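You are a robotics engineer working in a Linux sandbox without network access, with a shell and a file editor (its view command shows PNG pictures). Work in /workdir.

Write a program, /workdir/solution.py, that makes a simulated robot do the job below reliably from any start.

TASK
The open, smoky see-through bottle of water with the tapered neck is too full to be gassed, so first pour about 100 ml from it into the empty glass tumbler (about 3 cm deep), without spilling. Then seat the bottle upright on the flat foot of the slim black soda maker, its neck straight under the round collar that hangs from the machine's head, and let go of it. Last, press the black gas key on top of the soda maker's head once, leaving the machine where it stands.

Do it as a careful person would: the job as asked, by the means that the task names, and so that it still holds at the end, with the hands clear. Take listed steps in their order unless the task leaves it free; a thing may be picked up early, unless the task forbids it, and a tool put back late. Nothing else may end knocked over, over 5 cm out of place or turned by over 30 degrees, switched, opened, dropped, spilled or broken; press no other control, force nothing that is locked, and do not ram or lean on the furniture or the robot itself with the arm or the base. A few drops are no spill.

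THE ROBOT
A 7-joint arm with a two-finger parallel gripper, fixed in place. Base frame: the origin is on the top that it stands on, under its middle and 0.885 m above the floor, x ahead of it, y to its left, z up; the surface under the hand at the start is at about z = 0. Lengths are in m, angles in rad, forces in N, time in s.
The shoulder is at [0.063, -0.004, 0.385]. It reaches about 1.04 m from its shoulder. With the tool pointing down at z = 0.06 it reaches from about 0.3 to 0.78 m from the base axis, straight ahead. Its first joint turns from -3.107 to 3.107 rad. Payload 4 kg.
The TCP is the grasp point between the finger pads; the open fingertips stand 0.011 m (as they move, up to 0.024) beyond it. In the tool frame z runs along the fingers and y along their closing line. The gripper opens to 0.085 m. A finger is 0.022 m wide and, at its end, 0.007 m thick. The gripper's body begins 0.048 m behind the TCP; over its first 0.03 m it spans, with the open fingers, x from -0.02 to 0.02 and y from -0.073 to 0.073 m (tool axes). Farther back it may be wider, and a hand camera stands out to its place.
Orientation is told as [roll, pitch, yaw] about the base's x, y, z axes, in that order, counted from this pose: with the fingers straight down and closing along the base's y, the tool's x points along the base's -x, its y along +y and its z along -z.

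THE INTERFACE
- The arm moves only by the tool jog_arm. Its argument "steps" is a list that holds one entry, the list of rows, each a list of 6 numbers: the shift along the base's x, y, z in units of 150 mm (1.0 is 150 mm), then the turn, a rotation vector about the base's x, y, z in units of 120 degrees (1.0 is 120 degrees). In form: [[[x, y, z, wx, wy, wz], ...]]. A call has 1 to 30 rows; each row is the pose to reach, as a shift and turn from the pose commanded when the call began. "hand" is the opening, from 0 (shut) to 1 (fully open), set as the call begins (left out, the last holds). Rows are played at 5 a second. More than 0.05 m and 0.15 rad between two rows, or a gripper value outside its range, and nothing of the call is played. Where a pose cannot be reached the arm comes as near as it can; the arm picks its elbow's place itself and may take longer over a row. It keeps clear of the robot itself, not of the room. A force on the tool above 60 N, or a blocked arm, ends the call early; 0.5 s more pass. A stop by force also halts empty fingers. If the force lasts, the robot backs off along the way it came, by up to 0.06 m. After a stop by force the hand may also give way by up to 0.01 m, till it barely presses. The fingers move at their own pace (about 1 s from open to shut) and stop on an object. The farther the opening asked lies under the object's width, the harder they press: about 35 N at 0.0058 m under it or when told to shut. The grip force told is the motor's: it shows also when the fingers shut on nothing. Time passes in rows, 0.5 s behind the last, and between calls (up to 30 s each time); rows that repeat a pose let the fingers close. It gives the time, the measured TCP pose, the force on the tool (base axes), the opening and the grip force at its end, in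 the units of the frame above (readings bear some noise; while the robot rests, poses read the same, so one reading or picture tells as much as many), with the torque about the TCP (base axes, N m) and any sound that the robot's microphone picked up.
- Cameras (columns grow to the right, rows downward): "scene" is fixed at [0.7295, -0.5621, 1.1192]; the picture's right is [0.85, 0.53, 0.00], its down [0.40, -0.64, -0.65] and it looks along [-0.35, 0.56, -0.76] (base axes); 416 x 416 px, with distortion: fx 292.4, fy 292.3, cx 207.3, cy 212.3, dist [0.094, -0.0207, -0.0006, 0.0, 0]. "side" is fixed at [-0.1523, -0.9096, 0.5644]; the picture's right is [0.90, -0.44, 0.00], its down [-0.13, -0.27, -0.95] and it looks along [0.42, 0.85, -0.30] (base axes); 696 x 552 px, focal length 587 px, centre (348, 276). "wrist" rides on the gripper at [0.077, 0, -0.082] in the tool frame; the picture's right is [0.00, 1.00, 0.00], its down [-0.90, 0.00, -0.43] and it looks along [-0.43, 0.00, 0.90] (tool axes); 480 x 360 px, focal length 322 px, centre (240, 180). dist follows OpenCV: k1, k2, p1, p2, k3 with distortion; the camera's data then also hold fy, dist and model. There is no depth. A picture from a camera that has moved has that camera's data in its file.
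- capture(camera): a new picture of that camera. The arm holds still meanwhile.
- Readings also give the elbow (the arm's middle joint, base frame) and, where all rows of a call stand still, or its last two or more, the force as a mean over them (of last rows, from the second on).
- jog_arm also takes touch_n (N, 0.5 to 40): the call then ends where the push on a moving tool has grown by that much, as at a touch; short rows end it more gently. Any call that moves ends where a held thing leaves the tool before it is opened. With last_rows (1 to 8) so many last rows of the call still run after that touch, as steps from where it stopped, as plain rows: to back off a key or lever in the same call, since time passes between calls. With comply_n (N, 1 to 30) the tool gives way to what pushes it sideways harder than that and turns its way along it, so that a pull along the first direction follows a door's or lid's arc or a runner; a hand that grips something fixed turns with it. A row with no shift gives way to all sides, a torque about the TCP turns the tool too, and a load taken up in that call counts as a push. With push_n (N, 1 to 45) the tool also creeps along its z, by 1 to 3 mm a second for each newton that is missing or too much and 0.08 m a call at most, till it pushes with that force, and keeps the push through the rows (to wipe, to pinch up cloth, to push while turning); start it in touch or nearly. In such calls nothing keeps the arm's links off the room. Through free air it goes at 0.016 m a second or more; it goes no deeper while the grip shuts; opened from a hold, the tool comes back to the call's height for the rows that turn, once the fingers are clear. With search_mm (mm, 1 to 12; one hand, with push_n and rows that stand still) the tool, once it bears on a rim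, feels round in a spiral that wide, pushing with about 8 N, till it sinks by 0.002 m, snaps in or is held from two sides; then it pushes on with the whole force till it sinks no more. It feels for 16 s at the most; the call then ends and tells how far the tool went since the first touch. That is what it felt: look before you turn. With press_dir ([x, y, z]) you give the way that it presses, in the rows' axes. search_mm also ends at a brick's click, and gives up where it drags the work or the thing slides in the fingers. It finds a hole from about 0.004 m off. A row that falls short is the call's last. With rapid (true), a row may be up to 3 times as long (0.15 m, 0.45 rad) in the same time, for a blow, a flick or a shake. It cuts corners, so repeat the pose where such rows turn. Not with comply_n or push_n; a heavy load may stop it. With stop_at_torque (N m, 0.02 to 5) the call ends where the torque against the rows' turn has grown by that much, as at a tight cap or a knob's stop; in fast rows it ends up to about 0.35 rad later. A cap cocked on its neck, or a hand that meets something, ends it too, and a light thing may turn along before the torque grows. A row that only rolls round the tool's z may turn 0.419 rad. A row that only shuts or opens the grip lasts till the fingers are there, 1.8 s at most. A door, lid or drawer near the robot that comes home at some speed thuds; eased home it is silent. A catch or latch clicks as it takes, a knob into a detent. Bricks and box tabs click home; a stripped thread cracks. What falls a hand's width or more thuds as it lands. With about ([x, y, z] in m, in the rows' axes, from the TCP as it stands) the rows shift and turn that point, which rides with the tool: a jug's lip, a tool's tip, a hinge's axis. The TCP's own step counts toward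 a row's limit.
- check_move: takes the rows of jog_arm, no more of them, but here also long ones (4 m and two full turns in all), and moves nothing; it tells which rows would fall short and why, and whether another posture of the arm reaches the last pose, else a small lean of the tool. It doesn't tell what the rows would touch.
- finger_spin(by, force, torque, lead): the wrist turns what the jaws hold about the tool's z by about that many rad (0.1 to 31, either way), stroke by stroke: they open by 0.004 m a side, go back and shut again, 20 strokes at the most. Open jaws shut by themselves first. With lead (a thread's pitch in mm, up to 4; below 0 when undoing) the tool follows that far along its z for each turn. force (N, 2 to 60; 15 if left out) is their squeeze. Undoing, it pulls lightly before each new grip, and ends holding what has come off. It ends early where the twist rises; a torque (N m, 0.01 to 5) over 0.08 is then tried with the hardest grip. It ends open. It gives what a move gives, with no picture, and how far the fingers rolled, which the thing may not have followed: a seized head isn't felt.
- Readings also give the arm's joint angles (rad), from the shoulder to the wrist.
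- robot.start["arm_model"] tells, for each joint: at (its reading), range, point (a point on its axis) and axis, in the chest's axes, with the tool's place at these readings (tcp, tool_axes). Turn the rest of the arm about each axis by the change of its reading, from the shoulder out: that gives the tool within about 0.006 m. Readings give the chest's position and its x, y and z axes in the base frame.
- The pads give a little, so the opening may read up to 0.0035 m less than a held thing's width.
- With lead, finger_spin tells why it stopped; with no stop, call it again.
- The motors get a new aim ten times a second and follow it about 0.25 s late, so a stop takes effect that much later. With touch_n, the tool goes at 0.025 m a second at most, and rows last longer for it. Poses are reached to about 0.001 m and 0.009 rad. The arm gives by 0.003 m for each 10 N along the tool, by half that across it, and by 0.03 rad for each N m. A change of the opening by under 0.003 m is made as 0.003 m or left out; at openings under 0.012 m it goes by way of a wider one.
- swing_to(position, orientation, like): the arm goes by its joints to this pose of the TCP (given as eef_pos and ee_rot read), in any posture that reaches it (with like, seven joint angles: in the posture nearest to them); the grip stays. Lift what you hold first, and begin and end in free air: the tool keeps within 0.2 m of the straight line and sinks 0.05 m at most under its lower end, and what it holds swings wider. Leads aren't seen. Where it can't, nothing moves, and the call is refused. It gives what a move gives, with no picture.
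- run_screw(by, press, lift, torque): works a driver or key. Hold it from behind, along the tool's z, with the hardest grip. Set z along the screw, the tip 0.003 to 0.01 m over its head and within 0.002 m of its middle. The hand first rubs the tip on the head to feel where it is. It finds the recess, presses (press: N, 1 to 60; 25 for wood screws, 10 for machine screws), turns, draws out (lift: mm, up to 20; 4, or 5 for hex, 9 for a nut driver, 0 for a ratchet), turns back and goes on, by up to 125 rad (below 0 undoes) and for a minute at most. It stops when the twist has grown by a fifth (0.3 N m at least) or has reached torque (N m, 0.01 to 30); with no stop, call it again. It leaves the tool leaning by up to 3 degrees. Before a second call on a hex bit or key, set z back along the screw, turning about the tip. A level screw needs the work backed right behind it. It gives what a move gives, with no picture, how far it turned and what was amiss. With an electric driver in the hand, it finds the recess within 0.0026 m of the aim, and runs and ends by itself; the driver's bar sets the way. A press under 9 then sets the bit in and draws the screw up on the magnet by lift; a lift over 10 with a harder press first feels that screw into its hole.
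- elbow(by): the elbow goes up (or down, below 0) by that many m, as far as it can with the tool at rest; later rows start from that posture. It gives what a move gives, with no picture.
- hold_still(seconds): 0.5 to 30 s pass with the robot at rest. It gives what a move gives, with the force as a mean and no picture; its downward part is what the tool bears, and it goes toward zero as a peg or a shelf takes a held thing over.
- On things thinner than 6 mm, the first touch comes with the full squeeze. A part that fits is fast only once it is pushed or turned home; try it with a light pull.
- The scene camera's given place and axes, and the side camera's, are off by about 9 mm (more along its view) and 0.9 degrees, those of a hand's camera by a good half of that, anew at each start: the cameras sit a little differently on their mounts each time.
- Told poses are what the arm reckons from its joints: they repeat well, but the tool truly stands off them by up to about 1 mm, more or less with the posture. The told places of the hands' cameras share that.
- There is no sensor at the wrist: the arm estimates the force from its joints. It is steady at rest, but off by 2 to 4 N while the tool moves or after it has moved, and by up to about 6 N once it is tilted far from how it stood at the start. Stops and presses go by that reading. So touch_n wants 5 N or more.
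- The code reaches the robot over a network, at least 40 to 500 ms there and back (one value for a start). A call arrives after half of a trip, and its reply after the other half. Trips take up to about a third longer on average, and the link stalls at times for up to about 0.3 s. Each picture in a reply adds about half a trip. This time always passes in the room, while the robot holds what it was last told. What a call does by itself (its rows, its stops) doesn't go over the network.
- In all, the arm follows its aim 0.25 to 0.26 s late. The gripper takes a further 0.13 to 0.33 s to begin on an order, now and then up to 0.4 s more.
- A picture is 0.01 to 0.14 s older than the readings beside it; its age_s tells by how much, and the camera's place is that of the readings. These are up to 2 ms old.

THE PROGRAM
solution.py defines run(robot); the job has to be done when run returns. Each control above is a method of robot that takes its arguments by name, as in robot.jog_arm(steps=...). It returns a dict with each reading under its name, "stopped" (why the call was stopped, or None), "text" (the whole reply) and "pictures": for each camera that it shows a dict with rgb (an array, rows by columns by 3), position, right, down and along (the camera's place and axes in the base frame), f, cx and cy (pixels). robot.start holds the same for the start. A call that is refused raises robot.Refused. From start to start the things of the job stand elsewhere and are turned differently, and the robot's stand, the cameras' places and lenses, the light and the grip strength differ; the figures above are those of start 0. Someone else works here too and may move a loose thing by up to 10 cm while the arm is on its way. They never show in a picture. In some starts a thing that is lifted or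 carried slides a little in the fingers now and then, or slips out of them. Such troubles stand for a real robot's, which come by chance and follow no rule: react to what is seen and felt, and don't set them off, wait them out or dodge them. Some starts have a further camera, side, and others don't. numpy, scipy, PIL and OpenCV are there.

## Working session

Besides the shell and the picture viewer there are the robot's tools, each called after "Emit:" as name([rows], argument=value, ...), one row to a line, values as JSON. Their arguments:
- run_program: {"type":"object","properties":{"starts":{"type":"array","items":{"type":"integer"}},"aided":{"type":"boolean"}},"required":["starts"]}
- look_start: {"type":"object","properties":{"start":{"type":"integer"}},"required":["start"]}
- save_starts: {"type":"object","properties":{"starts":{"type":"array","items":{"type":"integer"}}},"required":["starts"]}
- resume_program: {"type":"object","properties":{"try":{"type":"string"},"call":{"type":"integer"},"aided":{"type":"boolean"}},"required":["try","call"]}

Start 0 reads:
clock: 0.0
eef_pos: [0.3312, 0.179, 0.6047]
ee_rot: [0.0, 0.0, 0.0]
contact_force: [0.0, 0.0, 0.0]
torque: [0.0, 0.0, 0.0]
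opening: 0.0852
grip_force: 0.1
joint angles: [0.627, 0.072, 0.052, 1.143, -0.003, 1.929, 2.567]
elbow: [0.088, 0.013, 0.8039]
chest position: [0.0, -0.0001, 0.3849]
chest axes: [[1.0, 0.0, 0.0], [0.0, 1.0, 0.0], [0.0, 0.0, 1.0]]
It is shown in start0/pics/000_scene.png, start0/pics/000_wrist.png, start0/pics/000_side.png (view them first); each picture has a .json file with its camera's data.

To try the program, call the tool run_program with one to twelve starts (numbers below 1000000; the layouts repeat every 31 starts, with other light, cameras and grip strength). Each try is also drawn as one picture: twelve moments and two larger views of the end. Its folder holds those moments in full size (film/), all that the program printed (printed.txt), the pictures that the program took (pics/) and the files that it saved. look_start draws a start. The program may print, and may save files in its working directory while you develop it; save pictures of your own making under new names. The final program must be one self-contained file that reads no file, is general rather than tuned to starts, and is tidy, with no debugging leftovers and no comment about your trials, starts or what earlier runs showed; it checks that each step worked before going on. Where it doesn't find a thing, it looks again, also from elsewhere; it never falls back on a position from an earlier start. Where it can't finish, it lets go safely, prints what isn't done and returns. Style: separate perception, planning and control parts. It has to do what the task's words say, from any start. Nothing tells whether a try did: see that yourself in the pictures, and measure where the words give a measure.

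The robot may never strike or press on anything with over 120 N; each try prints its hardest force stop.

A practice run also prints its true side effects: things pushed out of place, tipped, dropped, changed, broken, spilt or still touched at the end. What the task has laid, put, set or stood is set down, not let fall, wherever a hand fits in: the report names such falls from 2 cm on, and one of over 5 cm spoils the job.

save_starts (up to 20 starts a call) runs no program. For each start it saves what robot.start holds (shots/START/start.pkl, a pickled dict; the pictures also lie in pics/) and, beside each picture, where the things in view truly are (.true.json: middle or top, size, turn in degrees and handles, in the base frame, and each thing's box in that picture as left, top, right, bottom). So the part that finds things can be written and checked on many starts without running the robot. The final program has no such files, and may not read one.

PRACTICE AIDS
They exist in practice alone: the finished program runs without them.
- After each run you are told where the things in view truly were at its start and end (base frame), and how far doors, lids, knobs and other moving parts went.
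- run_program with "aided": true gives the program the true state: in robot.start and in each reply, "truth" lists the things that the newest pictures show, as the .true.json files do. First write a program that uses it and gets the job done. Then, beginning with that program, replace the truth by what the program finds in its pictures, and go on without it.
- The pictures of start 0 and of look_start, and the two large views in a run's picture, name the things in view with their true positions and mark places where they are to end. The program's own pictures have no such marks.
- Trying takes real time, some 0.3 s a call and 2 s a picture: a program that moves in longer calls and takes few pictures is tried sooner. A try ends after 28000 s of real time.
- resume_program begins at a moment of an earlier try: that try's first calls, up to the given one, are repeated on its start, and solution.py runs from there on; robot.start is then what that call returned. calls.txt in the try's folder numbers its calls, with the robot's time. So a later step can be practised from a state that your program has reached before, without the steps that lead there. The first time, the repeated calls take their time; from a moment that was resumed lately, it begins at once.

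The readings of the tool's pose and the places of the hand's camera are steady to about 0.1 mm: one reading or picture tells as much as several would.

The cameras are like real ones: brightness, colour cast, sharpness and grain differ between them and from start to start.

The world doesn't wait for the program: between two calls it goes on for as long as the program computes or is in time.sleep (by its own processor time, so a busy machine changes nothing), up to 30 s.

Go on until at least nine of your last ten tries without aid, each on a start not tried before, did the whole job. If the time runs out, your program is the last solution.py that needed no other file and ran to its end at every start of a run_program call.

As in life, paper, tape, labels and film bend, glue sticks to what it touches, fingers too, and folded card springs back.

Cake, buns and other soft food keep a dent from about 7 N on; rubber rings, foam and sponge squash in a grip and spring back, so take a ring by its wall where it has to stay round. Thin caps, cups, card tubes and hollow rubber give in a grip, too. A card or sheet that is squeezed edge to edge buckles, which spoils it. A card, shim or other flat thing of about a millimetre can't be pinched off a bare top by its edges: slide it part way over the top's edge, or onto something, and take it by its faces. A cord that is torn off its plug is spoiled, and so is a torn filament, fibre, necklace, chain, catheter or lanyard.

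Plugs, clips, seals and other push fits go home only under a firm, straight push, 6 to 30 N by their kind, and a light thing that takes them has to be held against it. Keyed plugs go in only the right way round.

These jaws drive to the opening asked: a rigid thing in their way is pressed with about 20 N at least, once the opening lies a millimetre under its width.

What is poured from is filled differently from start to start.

```bash
cd /workdir && ls -laR . | head -50 && cat start0/pics/*.json; nproc; free -g; python3 -c "import sys, numpy, scipy, cv2, PIL; print(sys.version, numpy.__version__, scipy.__version__, cv2.__version__, PIL.__version__)"; pip list 2>/dev/null
```

```text
.:
total 16
drwxr-xr-x  4 agent agent 4096 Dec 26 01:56 .
drwxr-xr-x 22 root  root  4096 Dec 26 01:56 ..
drwxr-xr-x  2 agent agent 4096 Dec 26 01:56 pics
drwxr-xr-x  3 agent agent 4096 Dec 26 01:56 start0

./pics:
total 8
drwxr-xr-x 2 agent agent 4096 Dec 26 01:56 .
drwxr-xr-x 4 agent agent 4096 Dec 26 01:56 ..

./start0:
total 12
drwxr-xr-x 3 agent agent 4096 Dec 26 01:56 .
drwxr-xr-x 4 agent agent 4096 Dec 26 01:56 ..
drwxr-xr-x 2 agent agent 4096 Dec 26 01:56 pics

./start0/pics:
total 1024
drwxr-xr-x 2 agent agent   4096 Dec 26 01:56 .
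drwxr-xr-x 3 agent agent   4096 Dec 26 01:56 ..
-rw-r--r-- 1 agent agent    273 Jan  1  1970 000_scene.json
-rw-r--r-- 1 agent agent 257373 Jan  1  1970 000_scene.png
-rw-r--r-- 1 agent agent    199 Jan  1  1970 000_side.json
-rw-r--r-- 1 agent agent 522643 Jan  1  1970 000_side.png
-rw-r--r-- 1 agent agent    189 Jan  1  1970 000_wrist.json
-rw-r--r-- 1 agent agent 244496 Jan  1  1970 000_wrist.png
{"position": [0.7295, -0.5621, 1.1192], "right": [0.8478, 0.5302, 0.0], "down": [0.4008, -0.6408, -0.6548], "along": [-0.3472, 0.5552, -0.7558], "f": 292.4, "cx": 207.3, "cy": 212.3, "fy": 292.3, "dist": [0.094, -0.0207, -0.0006, 0.0, 0], "model": "radial", "age_s": 0.022}{"position": [-0.1523, -0.9096, 0.5644], "right": [0.8959, -0.4443, 0.0], "down": [-0.133, -0.2681, -0.9542], "along": [0.4239, 0.8548, -0.2993], "f": 587.4, "cx": 348.0, "cy": 276.0, "age_s": 0.032}{"position": [0.2543, 0.1796, 0.6874], "right": [-0.002, 1.0, 0.0001], "down": [0.9028, 0.0018, 0.43], "along": [0.43, 0.001, -0.9028], "f": 321.7, "cx": 240.0, "cy": 180.0, "age_s": 0.045}2
               total        used        free      shared  buff/cache   available
Mem:               3           0           3           0           0           3
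Swap:              0           0           0
3.13.15 (main, Aug  5 2026, 12:25:43) [GCC 15.3.0] 2.3.5 1.16.1 4.12.0 12.3.0
```

View /workdir/start0/pics/000_scene.png

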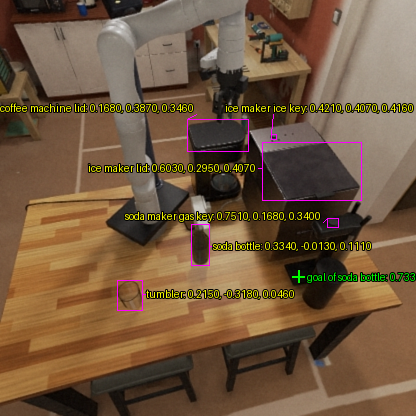

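View /workdir/start0/pics/000_wrist.png

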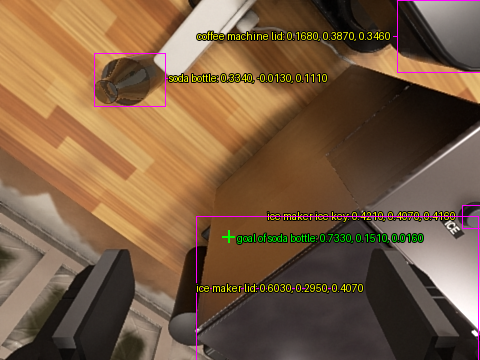

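View /workdir/start0/pics/000_side.png

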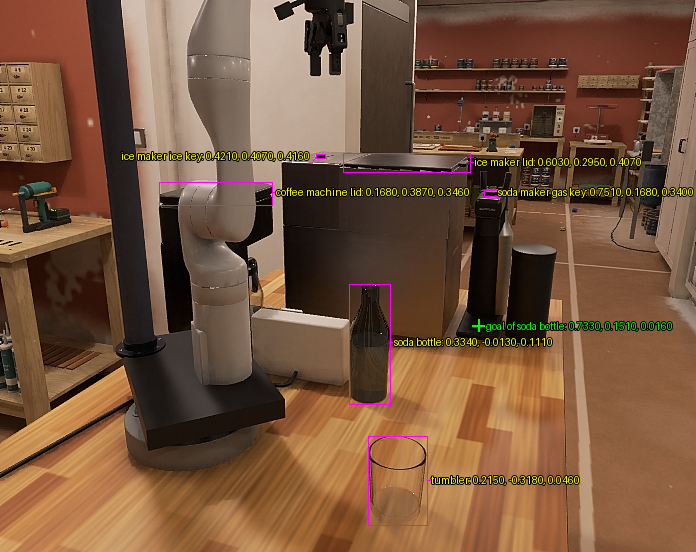

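Emit:
save_starts(starts=[0,1,2,3,4,5,6,7,8,9,10,11,12,13,14,15,16,17,18,19])

```text
shots/0: start.pkl, pics/000_scene.true.json, pics/000_wrist.true.json, pics/000_side.true.json
shots/1: start.pkl, pics/000_scene.true.json, pics/000_wrist.true.json
shots/2: start.pkl, pics/000_scene.true.json, pics/000_wrist.true.json
shots/3: start.pkl, pics/000_scene.true.json, pics/000_wrist.true.json, pics/000_side.true.json
shots/4: start.pkl, pics/000_scene.true.json, pics/000_wrist.true.json, pics/000_side.true.json
shots/5: start.pkl, pics/000_scene.true.json, pics/000_wrist.true.json, pics/000_side.true.json
shots/6: start.pkl, pics/000_scene.true.json, pics/000_wrist.true.json
shots/7: start.pkl, pics/000_scene.true.json, pics/000_wrist.true.json
shots/8: start.pkl, pics/000_scene.true.json, pics/000_wrist.true.json
shots/9: start.pkl, pics/000_scene.true.json, pics/000_wrist.true.json
shots/10: start.pkl, pics/000_scene.true.json, pics/000_wrist.true.json
shots/11: start.pkl, pics/000_scene.true.json, pics/000_wrist.true.json
shots/12: start.pkl, pics/000_scene.true.json, pics/000_wrist.true.json, pics/000_side.true.json
shots/13: start.pkl, pics/000_scene.true.json, pics/000_wrist.true.json
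shots/14: start.pkl, pics/000_scene.true.json, pics/000_wrist.true.json
shots/15: start.pkl, pics/000_scene.true.json, pics/000_wrist.true.json
shots/16: start.pkl, pics/000_scene.true.json, pics/000_wrist.true.json
shots/17: start.pkl, pics/000_scene.true.json, pics/000_wrist.true.json
shots/18: start.pkl, pics/000_scene.true.json, pics/000_wrist.true.json
shots/19: start.pkl, pics/000_scene.true.json, pics/000_wrist.true.json
```

```bash
cd /workdir && ls shots/0 shots/0/pics && cat shots/0/pics/*.true.json && python3 -c "
import pickle
d=pickle.load(open('shots/0/start.pkl','rb'))
for k,v in d.items():
    if k=='pictures':
        for c,p in v.items(): print(c,{a:(b if a!='rgb' else b.shape) for a,b in p.items()})
    else: print(k,':',v)
"
```

```text
shots/0:
pics
start.pkl

shots/0/pics:
000_scene.json
000_scene.png
000_scene.true.json
000_side.json
000_side.png
000_side.true.json
000_wrist.json
000_wrist.png
000_wrist.true.json
{"time_s": 0.0, "things": [{"name": "soda bottle", "centre": [0.334, -0.013, 0.111], "size": [0.076, 0.074, 0.222], "yaw": -90.0, "tilt": 0, "foot_top_z": [0.0, 0.222], "box": [191, 224, 209, 265]}, {"name": "tumbler", "centre": [0.215, -0.318, 0.046], "size": [0.08, 0.078, 0.092], "yaw": 178.0, "tilt": 0, "foot_top_z": [0.0, 0.092], "box": [117, 280, 142, 310]}, {"name": "soda maker stand", "top": [0.733, 0.151, 0.016], "size": [0.09, 0.09], "yaw": -45.0}, {"name": "soda maker gas key", "centre": [0.751, 0.168, 0.34], "handles": [[0.751, 0.168, 0.345]], "moves": "slides", "axis": [0.0, 0.0, -1.0], "now": -0.0, "shut_open": [0.0, 0.004], "box": [327, 218, 338, 227]}, {"name": "ice maker ice key", "centre": [0.421, 0.407, 0.416], "handles": [[0.421, 0.407, 0.42]], "moves": "slides", "axis": [0.0, 0.0, -1.0], "now": -0.0, "shut_open": [0.0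, 0.004], "box": [271, 134, 276, 139]}, {"name": "ice maker lid", "centre": [0.603, 0.295, 0.407], "handles": [[0.697, 0.202, 0.407]], "moves": "turns", "axis": [-0.71, -0.71, 0.0], "pivot": [0.515, 0.383, 0.412], "now": -0.0, "shut_open": [0.0, 100.0], "box": [262, 142, 361, 200]}, {"name": "coffee machine lid", "centre": [0.168, 0.387, 0.346], "handles": [[0.262, 0.481, 0.345]], "moves": "turns", "axis": [0.71, -0.71, 0.0], "pivot": [0.087, 0.306, 0.338], "now": -0.0, "shut_open": [0.0, 100.0], "box": [187, 119, 248, 151]}]}{"time_s": 0.0, "things": [{"name": "soda bottle", "centre": [0.334, -0.013, 0.111], "size": [0.076, 0.074, 0.222], "yaw": -90.0, "tilt": 0, "foot_top_z": [0.0, 0.222], "box": [349, 284, 390, 404]}, {"name": "tumbler", "centre": [0.215, -0.318, 0.046], "size": [0.08, 0.078, 0.092], "yaw": 178.0, "tilt": 0, "foot_top_z": [0.0, 0.092], "box": [368, 436, 427, 525]}, {"name": "soda maker stand", "top": [0.733, 0.151, 0.016], "size": [0.09, 0.09], "yaw": -45.0}, {"name": "soda maker gas key", "centre": [0.751, 0.168, 0.34], "handles": [[0.751, 0.168, 0.345]], "moves": "slides", "axis": [0.0, 0.0, -1.0], "now": -0.0, "shut_open": [0.0, 0.004], "box": [484, 190, 498, 196]}, {"name": "ice maker ice key", "centre": [0.421, 0.407, 0.416], "handles": [[0.421, 0.407, 0.42]], "moves": "slides", "axis": [0.0, 0.0, -1.0], "now": -0.0, "shut_open": [0.0, 0.004], "box": [316, 154, 325, 158]}, {"name": "ice maker lid", "centre": [0.603, 0.295, 0.407], "handles": [[0.697, 0.202, 0.407]], "moves": "turns", "axis": [-0.71, -0.71, 0.0], "pivot": [0.515, 0.383, 0.412], "now": -0.0, "shut_open": [0.0, 100.0], "box": [343, 153, 470, 172]}, {"name": "coffee machine lid", "centre": [0.168, 0.387, 0.346], "handles": [[0.262, 0.481, 0.345]], "moves": "turns", "axis": [0.71, -0.71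, 0.0], "pivot": [0.087, 0.306, 0.338], "now": -0.0, "shut_open": [0.0, 100.0], "box": [159, 182, 272, 205]}]}{"time_s": 0.0, "things": [{"name": "soda bottle", "centre": [0.334, -0.013, 0.111], "size": [0.076, 0.074, 0.222], "yaw": -90.0, "tilt": 0, "foot_top_z": [0.0, 0.222], "box": [94, 53, 165, 106]}, {"name": "tumbler", "centre": [0.215, -0.318, 0.046], "size": [0.08, 0.078, 0.092], "yaw": 178.0, "tilt": 0, "foot_top_z": [0.0, 0.092]}, {"name": "soda maker stand", "top": [0.733, 0.151, 0.016], "size": [0.09, 0.09], "yaw": -45.0}, {"name": "soda maker gas key", "centre": [0.751, 0.168, 0.34], "handles": [[0.751, 0.168, 0.345]], "moves": "slides", "axis": [0.0, 0.0, -1.0], "now": -0.0, "shut_open": [0.0, 0.004]}, {"name": "ice maker ice key", "centre": [0.421, 0.407, 0.416], "handles": [[0.421, 0.407, 0.42]], "moves": "slides", "axis": [0.0, 0.0, -1.0], "now": -0.0, "shut_open": [0.0, 0.004], "box": [462, 205, 480, 228]}, {"name": "ice maker lid", "centre": [0.603, 0.295, 0.407], "handles": [[0.697, 0.202, 0.407]], "moves": "turns", "axis": [-0.71, -0.71, 0.0], "pivot": [0.515, 0.383, 0.412], "now": -0.0, "shut_open": [0.0, 100.0], "box": [196, 216, 478, 360]}, {"name": "coffee machine lid", "centre": [0.168, 0.387, 0.346], "handles": [[0.262, 0.481, 0.345]], "moves": "turns", "axis": [0.71, -0.71, 0.0], "pivot": [0.087, 0.306, 0.338], "now": -0.0, "shut_open": [0.0, 100.0], "box": [397, 0, 480, 72]}]}stopped : None
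text : clock: 0.0
eef_pos: [0.3312, 0.179, 0.6047]
ee_rot: [0.0, 0.0, 0.0]
contact_force: [0.0, 0.0, 0.0]
torque: [0.0, 0.0, 0.0]
opening: 0.0852
grip_force: 0.1
joint angles: [0.627, 0.072, 0.052, 1.143, -0.003, 1.929, 2.567]
elbow: [0.088, 0.013, 0.8039]
chest position: [0.0, -0.0001, 0.3849]
chest axes: [[1.0, 0.0, 0.0], [0.0, 1.0, 0.0], [0.0, 0.0, 1.0]]
clock : 0.0
eef_pos : [0.3312, 0.179, 0.6047]
ee_rot : [0.0, 0.0, 0.0]
contact_force : [0.0, 0.0, 0.0]
torque : [0.0, 0.0, 0.0]
opening : 0.0852
grip_force : 0.1
joint angles : [0.627, 0.072, 0.052, 1.143, -0.003, 1.929, 2.567]
elbow : [0.088, 0.013, 0.8039]
chest position : [0.0, -0.0001, 0.3849]
chest axes : [[1.0, 0.0, 0.0], [0.0, 1.0, 0.0], [0.0, 0.0, 1.0]]
scene {'position': array([ 0.7295, -0.5621,  1.1192]), 'right': array([0.8478, 0.5302, 0.    ]), 'down': array([ 0.4008, -0.6408, -0.6548]), 'along': array([-0.3472,  0.5552, -0.7558]), 'f': 292.4, 'cx': 207.3, 'cy': 212.3, 'fy': 292.3, 'dist': array([ 0.094 , -0.0207, -0.0006,  0.    ,  0.    ]), 'model': 'radial', 'age_s': 0.022, 'rgb': (416, 416, 3)}
wrist {'position': array([0.2543, 0.1796, 0.6874]), 'right': array([-2.e-03,  1.e+00,  1.e-04]), 'down': array([0.9028, 0.0018, 0.43  ]), 'along': array([ 0.43  ,  0.001 , -0.9028]), 'f': 321.7, 'cx': 240.0, 'cy': 180.0, 'age_s': 0.045, 'rgb': (360, 480, 3)}
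side {'position': array([-0.1523, -0.9096,  0.5644]), 'right': array([ 0.8959, -0.4443,  0.    ]), 'down': array([-0.133 , -0.2681, -0.9542]), 'along': array([ 0.4239,  0.8548, -0.2993]), 'f': 587.4, 'cx': 348.0, 'cy': 276.0, 'age_s': 0.032, 'rgb': (552, 696, 3)}
arm_model : {'at': [0.6257, 0.07138, 0.05236, 1.14267, -0.00332, 1.92807, 2.56773], 'range': [[-3.05433, 3.05433], [-2.19911, 2.19911], [-3.05433, 3.05433], [0.03491, 2.53073], [-3.05433, 3.05433], [-2.04204, 2.04204], [-3.05433, 3.05433]], 'point': [[0.06, 0.0, -0.1283], [0.0631, -0.0044, 0.0], [0.079, -0.0007, 0.2099], [0.0878, 0.0134, 0.4197], [0.2482, 0.125, 0.4925], [0.3314, 0.1791, 0.5295], [0.3313, 0.1791, 0.362]], 'axis': [[0.0, 0.0, 1.0], [-0.5857, 0.8105, 0.0], [-0.0578, -0.0418, -0.9975], [-0.5425, 0.84, -0.0037], [-0.7864, -0.5095, -0.3494], [-0.5435, 0.8394, -0.0006], [0.0, 0.0007, 1.0]], 'slides': [False, False, False, False, False, False, False], 'tcp': [0.3313, 0.179, 0.22], 'tool_axes': [[-1.0, -0.0007, 0.0], [-0.0007, 1.0, -0.0007], [0.0, -0.0007, -1.0]]}
```

```bash
cd /workdir && mkdir -p tmp && cat > tmp/ov.py <<'E'
import pickle, json, numpy as np, cv2, sys
for s in range(20):
    d=pickle.load(open(f'shots/{s}/start.pkl','rb'))
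    t=json.load(open(f'shots/{s}/pics/000_scene.true.json'))
    print('---',s,d['eef_pos'],d['ee_rot'],d['joint angles'],d['chest position'],'cam',d['pictures']['scene']['position'],d['pictures']['scene']['along'], round(d['pictures']['scene']['f']), list(d['pictures']))
    for th in t['things']:
        if th['name'].startswith('soda') or th['name']=='tumbler':
            print('   ',th['name'],th.get('centre',th.get('top')),th.get('size'),th.get('yaw'))
    print('    others:',[(th['name'],th.get('centre')) for th in t['things'] if not(th['name'].startswith('soda') or th['name']=='tumbler')])
for g in range(0,20,6):
    ims=[]
    for s in range(g,g+6):
        if s<20:
            d=pickle.load(open(f'shots/{s}/start.pkl','rb'))
            im=cv2.resize(d['pictures']['scene']['rgb'],None,fx=1.5,fy=1.5,interpolation=cv2.INTER_CUBIC)[:,:,::-1].copy()
            cv2.putText(im,str(s),(5,25),0,1,(0,255,255),2)
        else: im=np.zeros((624,624,3),np.uint8)
        ims.append(im)
    cv2.imwrite(f'tmp/sc{g}.png',np.vstack([np.hstack(ims[:3]),np.hstack(ims[3:])]))
E
python3 tmp/ov.py
```

```text
--- 0 [0.3312, 0.179, 0.6047] [0.0, 0.0, 0.0] [0.627, 0.072, 0.052, 1.143, -0.003, 1.929, 2.567] [0.0, -0.0001, 0.3849] cam [ 0.7295 -0.5621  1.1192] [-0.3472  0.5552 -0.7558] 292 ['scene', 'wrist', 'side']
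    soda bottle [0.334, -0.013, 0.111] [0.076, 0.074, 0.222] -90.0
    tumbler [0.215, -0.318, 0.046] [0.08, 0.078, 0.092] 178.0
    soda maker stand [0.733, 0.151, 0.016] [0.09, 0.09] -45.0
    soda maker gas key [0.751, 0.168, 0.34] None None
    others: [('ice maker ice key', [0.421, 0.407, 0.416]), ('ice maker lid', [0.603, 0.295, 0.407]), ('coffee machine lid', [0.168, 0.387, 0.346])]
--- 1 [0.3297, 0.3304, 0.5051] [0.002, 0.0, 0.0] [1.021, 0.271, 0.201, 1.227, -0.054, 1.649, 2.309] [-0.0002, -0.0001, 0.3848] cam [ 0.4609 -0.089   1.3651] [-0.1258  0.1374 -0.9825] 287 ['scene', 'wrist']
    soda bottle [0.494, 0.035, 0.111] [0.076, 0.074, 0.222] 130.0
    tumbler [0.215, -0.351, 0.046] [0.08, 0.078, 0.092] 51.0
    soda maker stand [0.733, 0.151, 0.016] [0.09, 0.09] -45.0
    soda maker gas key [0.751, 0.168, 0.34] None None
    others: [('ice maker ice key', [0.421, 0.407, 0.416]), ('coffee machine lid', [0.168, 0.387, 0.346]), ('ice maker lid', [0.603, 0.295, 0.407]), ('coffee machine', [0.172, 0.391, 0.167]), ('ice maker', [0.548, 0.35, 0.205]), ('coffee jug', [0.215, 0.434, 0.106]), ('ice maker plug', [0.238, 0.182, 0.09])]
--- 2 [0.4213, 0.184, 0.5319] [0.0, 0.0, -0.002] [0.164, 0.255, -0.433, 1.183, 0.108, 1.724, 2.571] [0.0, -0.0, 0.3848] cam [0.1779 0.3044 1.3214] [ 0.1096  0.0629 -0.992 ] 473 ['scene', 'wrist']
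    soda bottle [0.229, 0.429, 0.111] [0.076, 0.074, 0.222] 1.0
    tumbler [0.36, -0.029, 0.046] [0.08, 0.078, 0.092] -174.0
    soda maker stand [0.312, 0.625, 0.016] [0.09, 0.09] 0.0
    soda maker gas key [0.312, 0.65, 0.34] None None
    others: []
--- 3 [0.0149, 0.3757, 0.5052] [0.002, 0.0, 0.002] [1.051, 0.234, -0.84, 1.353, 0.175, 1.628, 1.278] [0.0, -0.0001, 0.3847] cam [ 0.4415 -0.2875  0.9417] [-0.1797  0.7732 -0.6082] 527 ['scene', 'wrist', 'side']
    soda bottle [0.218, 0.429, 0.111] [0.076, 0.074, 0.222] -72.0
    tumbler [0.14, 0.276, 0.046] [0.08, 0.078, 0.092] -116.0
    soda maker stand [0.486, 0.54, 0.016] [0.09, 0.09] -45.0
    soda maker gas key [0.503, 0.557, 0.34] None None
    others: [('coffee machine lid', [-0.079, 0.776, 0.346])]
--- 4 [0.366, 0.0882, 0.5664] [0.0, -0.002, 0.0] [2.119, -0.34, 1.333, 1.346, 0.347, 1.861, 2.445] [0.0001, -0.0, 0.3849] cam [ 0.0318 -0.7942  0.9201] [ 0.2229  0.7867 -0.5757] 406 ['scene', 'wrist', 'side']
    soda bottle [0.334, -0.03, 0.111] [0.076, 0.074, 0.222] -77.0
    tumbler [0.144, -0.199, 0.046] [0.08, 0.078, 0.092] 89.0
    soda maker stand [0.733, 0.151, 0.016] [0.09, 0.09] -45.0
    soda maker gas key [0.751, 0.168, 0.34] None None
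    others: [('ice maker lid', [0.603, 0.295, 0.407]), ('ice maker ice key', [0.421, 0.407, 0.416]), ('coffee machine lid', [0.168, 0.387, 0.346])]
--- 5 [0.3243, -0.191, 0.5371] [0.0, 0.0, 0.0] [-0.478, 0.03, 0.161, 1.408, -0.005, 1.703, -2.505] [-0.0, 0.0001, 0.385] cam [ 1.114  -0.3207  0.8492] [-0.6513  0.3561 -0.67  ] 406 ['scene', 'wrist', 'side']
    soda bottle [0.516, -0.02, 0.111] [0.076, 0.074, 0.222] -29.0
    tumbler [0.272, 0.287, 0.046] [0.08, 0.078, 0.092] -51.0
    soda maker stand [0.775, 0.038, 0.016] [0.09, 0.09] -90.0
    soda maker gas key [0.8, 0.038, 0.34] None None
    others: []
--- 6 [0.0163, 0.3758, 0.5514] [0.0, 0.0, -0.002] [0.967, 0.302, -1.065, 1.183, 0.271, 1.799, 1.19] [-0.0001, -0.0001, 0.3848] cam [0.47   0.2364 1.2952] [-0.1652  0.1605 -0.9731] 284 ['scene', 'wrist']
    soda bottle [0.374, 0.265, 0.111] [0.076, 0.074, 0.222] -22.0
    tumbler [0.029, 0.267, 0.046] [0.08, 0.078, 0.092] 152.0
    soda maker stand [0.556, 0.61, 0.016] [0.09, 0.09] -45.0
    soda maker gas key [0.574, 0.628, 0.34] None None
    others: []
--- 7 [-0.0511, 0.3727, 0.5052] [0.0, 0.0, 0.0] [1.037, 0.415, -1.3, 1.316, 0.403, 1.696, 0.881] [0.0001, -0.0001, 0.3847] cam [0.1357 0.4799 1.2524] [ 0.1559 -0.102  -0.9825] 353 ['scene', 'wrist']
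    soda bottle [0.148, 0.391, 0.111] [0.076, 0.074, 0.222] 165.0
    tumbler [0.206, 0.255, 0.046] [0.08, 0.078, 0.092] 65.0
    soda maker stand [0.486, 0.54, 0.016] [0.09, 0.09] -45.0
    soda maker gas key [0.503, 0.557, 0.34] None None
    others: [('coffee machine lid', [-0.079, 0.776, 0.346])]
--- 8 [0.0557, 0.3716, 0.5051] [0.0, -0.002, 0.004] [1.223, 0.161, -0.436, 1.381, 0.07, 1.614, 1.492] [0.0001, 0.0001, 0.3847] cam [0.42   0.3302 1.2643] [-0.1478  0.0967 -0.9843] 345 ['scene', 'wrist']
    soda bottle [0.504, 0.387, 0.111] [0.076, 0.074, 0.222] 55.0
    tumbler [0.02, 0.372, 0.046] [0.08, 0.078, 0.092] 95.0
    soda maker stand [0.521, 0.575, 0.016] [0.09, 0.09] -45.0
    soda maker gas key [0.539, 0.593, 0.34] None None
    others: []
--- 9 [0.3282, 0.322, 0.5373] [0.002, -0.002, 0.0] [0.918, 0.262, 0.068, 1.131, -0.017, 1.747, 2.285] [-0.0001, 0.0, 0.3848] cam [ 0.5226 -0.012   1.3103] [-0.0817  0.1561 -0.9844] 387 ['scene', 'wrist']
    soda bottle [0.51, 0.037, 0.111] [0.076, 0.074, 0.222] -93.0
    tumbler [0.181, 0.257, 0.046] [0.08, 0.078, 0.092] -143.0
    soda maker stand [0.775, 0.038, 0.016] [0.09, 0.09] -90.0
    soda maker gas key [0.8, 0.038, 0.34] None None
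    others: [('coffee machine lid', [0.542, 0.604, 0.346]), ('ice maker ice key', [0.735, 0.44, 0.416])]
--- 10 [0.0427, 0.3731, 0.5484] [0.0, 0.002, 0.0] [1.026, 0.225, -0.798, 1.213, 0.162, 1.766, 1.365] [-0.0001, 0.0001, 0.3849] cam [0.5619 0.2309 1.2075] [-0.2685  0.1945 -0.9434] 352 ['scene', 'wrist']
    soda bottle [0.559, 0.35, 0.111] [0.076, 0.074, 0.222] 55.0
    tumbler [0.24, 0.266, 0.046] [0.08, 0.078, 0.092] 172.0
    soda maker stand [0.556, 0.54, 0.016] [0.09, 0.09] -45.0
    soda maker gas key [0.574, 0.557, 0.34] None None
    others: []
--- 11 [0.0744, 0.3707, 0.5018] [-0.009, 0.003, -0.018] [1.035, 0.187, -0.618, 1.381, 0.103, 1.616, 1.484] [0.0001, -0.0001, 0.3848] cam [0.4055 0.1867 1.2983] [-0.1877  0.1092 -0.9761] 319 ['scene', 'wrist']
    soda bottle [0.389, 0.235, 0.111] [0.076, 0.074, 0.222] 171.0
    tumbler [0.34, -0.012, 0.046] [0.08, 0.078, 0.092] -86.0
    soda maker stand [0.312, 0.625, 0.016] [0.09, 0.09] 0.0
    soda maker gas key [0.312, 0.65, 0.34] None None
    soda maker bottle collar [0.312, 0.625, 0.269] None None
    others: [('ice maker ice key', [-0.09, 0.585, 0.416]), ('ice maker lid', [0.119, 0.635, 0.407]), ('coffee machine lid', [-0.254, 0.392, 0.346]), ('ice maker', [0.04, 0.635, 0.205]), ('ice maker plug', [-0.06, 0.297, 0.09])]
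--- 12 [0.3721, 0.0582, 0.5045] [0.002, 0.0, 0.0] [-1.056, 0.326, -1.655, 1.51, 0.325, 1.655, 2.566] [0.0001, -0.0, 0.3849] cam [ 0.5678 -0.5513  0.825 ] [-0.1862  0.8706 -0.4554] 507 ['scene', 'wrist', 'side']
    soda bottle [0.39, 0.267, 0.111] [0.076, 0.074, 0.222] 129.0
    tumbler [0.192, 0.194, 0.046] [0.08, 0.078, 0.092] 152.0
    soda maker stand [0.592, 0.575, 0.016] [0.09, 0.09] -45.0
    soda maker gas key [0.61, 0.593, 0.34] None None
    others: []
--- 13 [0.1134, 0.3581, 0.5047] [-0.002, 0.0, -0.002] [1.388, 0.117, -0.038, 1.417, 0.005, 1.609, 1.714] [0.0001, 0.0001, 0.3849] cam [0.5287 0.358  1.2621] [-0.2406 -0.0368 -0.9699] 305 ['scene', 'wrist']
    soda bottle [0.447, 0.4, 0.111] [0.076, 0.074, 0.222] -68.0
    tumbler [0.443, 0.015, 0.046] [0.08, 0.078, 0.092] 84.0
    soda maker stand [0.312, 0.625, 0.016] [0.09, 0.09] 0.0
    soda maker gas key [0.312, 0.65, 0.34] None None
    soda maker bottle collar [0.312, 0.625, 0.269] None None
    others: [('ice maker lid', [0.119, 0.635, 0.407]), ('ice maker ice key', [-0.09, 0.585, 0.416]), ('coffee machine lid', [-0.254, 0.392, 0.346]), ('ice maker', [0.04, 0.635, 0.205])]
--- 14 [-0.0049, 0.3764, 0.5054] [0.002, 0.002, 0.0] [1.019, 0.281, -0.995, 1.34, 0.236, 1.642, 1.162] [0.0001, -0.0001, 0.3848] cam [0.357  0.4087 1.3207] [ 0.0327  0.0787 -0.9964] 411 ['scene', 'wrist']
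    soda bottle [0.294, 0.519, 0.111] [0.076, 0.074, 0.222] -104.0
    tumbler [0.205, 0.187, 0.046] [0.08, 0.078, 0.092] 43.0
    soda maker stand [0.592, 0.646, 0.016] [0.09, 0.09] -45.0
    soda maker gas key [0.61, 0.663, 0.34] None None
    others: []
--- 15 [0.3324, 0.3184, 0.5048] [0.0, 0.0, 0.0] [0.915, 0.251, 0.077, 1.25, -0.019, 1.641, 2.3] [0.0001, 0.0, 0.385] cam [ 0.5445 -0.0542  1.3193] [-0.1332  0.0688 -0.9887] 362 ['scene', 'wrist']
    soda bottle [0.415, -0.029, 0.111] [0.076, 0.074, 0.222] 19.0
    tumbler [0.227, -0.248, 0.046] [0.08, 0.078, 0.092] 99.0
    soda maker stand [0.733, 0.151, 0.016] [0.09, 0.09] -45.0
    soda maker gas key [0.751, 0.168, 0.34] None None
    others: [('ice maker ice key', [0.421, 0.407, 0.416]), ('coffee machine lid', [0.168, 0.387, 0.346]), ('ice maker lid', [0.603, 0.295, 0.407]), ('coffee machine', [0.172, 0.391, 0.167]), ('ice maker', [0.548, 0.35, 0.205]), ('coffee jug', [0.215, 0.434, 0.106]), ('ice maker plug', [0.238, 0.182, 0.09])]
--- 16 [0.4243, 0.1764, 0.505] [0.0, 0.0, 0.0] [0.017, 0.269, -0.606, 1.276, 0.152, 1.642, 2.546] [0.0001, -0.0001, 0.3847] cam [ 0.4033 -0.6402  0.7645] [ 0.2557  0.7646 -0.5917] 171 ['scene', 'wrist']
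    soda bottle [0.438, 0.359, 0.111] [0.076, 0.074, 0.222] 105.0
    tumbler [0.368, -0.035, 0.046] [0.08, 0.078, 0.092] -164.0
    soda maker stand [0.312, 0.625, 0.016] [0.09, 0.09] 0.0
    others: []
--- 17 [0.3612, 0.1077, 0.5517] [0.002, -0.002, -0.003] [2.124, -0.297, 1.367, 1.396, 0.298, 1.796, 2.44] [-0.0001, 0.0, 0.3849] cam [0.5117 0.214  1.2691] [-0.0971  0.1668 -0.9812] 472 ['scene', 'wrist']
    soda bottle [0.441, 0.217, 0.111] [0.076, 0.074, 0.222] -110.0
    tumbler [0.231, 0.131, 0.046] [0.08, 0.078, 0.092] -20.0
    soda maker stand [0.556, 0.54, 0.016] [0.09, 0.09] -45.0
    soda maker gas key [0.574, 0.557, 0.34] None None
    others: []
--- 18 [0.3327, 0.175, 0.5926] [0.0, 0.0, 0.0] [0.625, 0.058, 0.065, 1.197, -0.003, 1.885, 2.58] [-0.0, 0.0, 0.3847] cam [0.3808 0.3571 1.2613] [ 0.0683  0.0432 -0.9967] 472 ['scene', 'wrist']
    soda bottle [0.433, 0.354, 0.111] [0.076, 0.074, 0.222] 70.0
    tumbler [0.247, 0.175, 0.046] [0.08, 0.078, 0.092] -162.0
    soda maker stand [0.556, 0.54, 0.016] [0.09, 0.09] -45.0
    soda maker gas key [0.574, 0.557, 0.34] None None
    others: []
--- 19 [0.3761, -0.0094, 0.5051] [0.0, 0.0, -0.002] [1.957, -0.623, 1.124, 1.562, 0.576, 1.833, 2.389] [-0.0002, -0.0, 0.3847] cam [0.3758 0.1861 1.2973] [-0.0979  0.1269 -0.9871] 361 ['scene', 'wrist']
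    soda bottle [0.509, 0.196, 0.111] [0.076, 0.074, 0.222] -172.0
    tumbler [0.35, -0.006, 0.046] [0.08, 0.078, 0.092] 123.0
    soda maker stand [0.412, 0.625, 0.016] [0.09, 0.09] 0.0
    soda maker gas key [0.412, 0.65, 0.34] None None
    others: []
```

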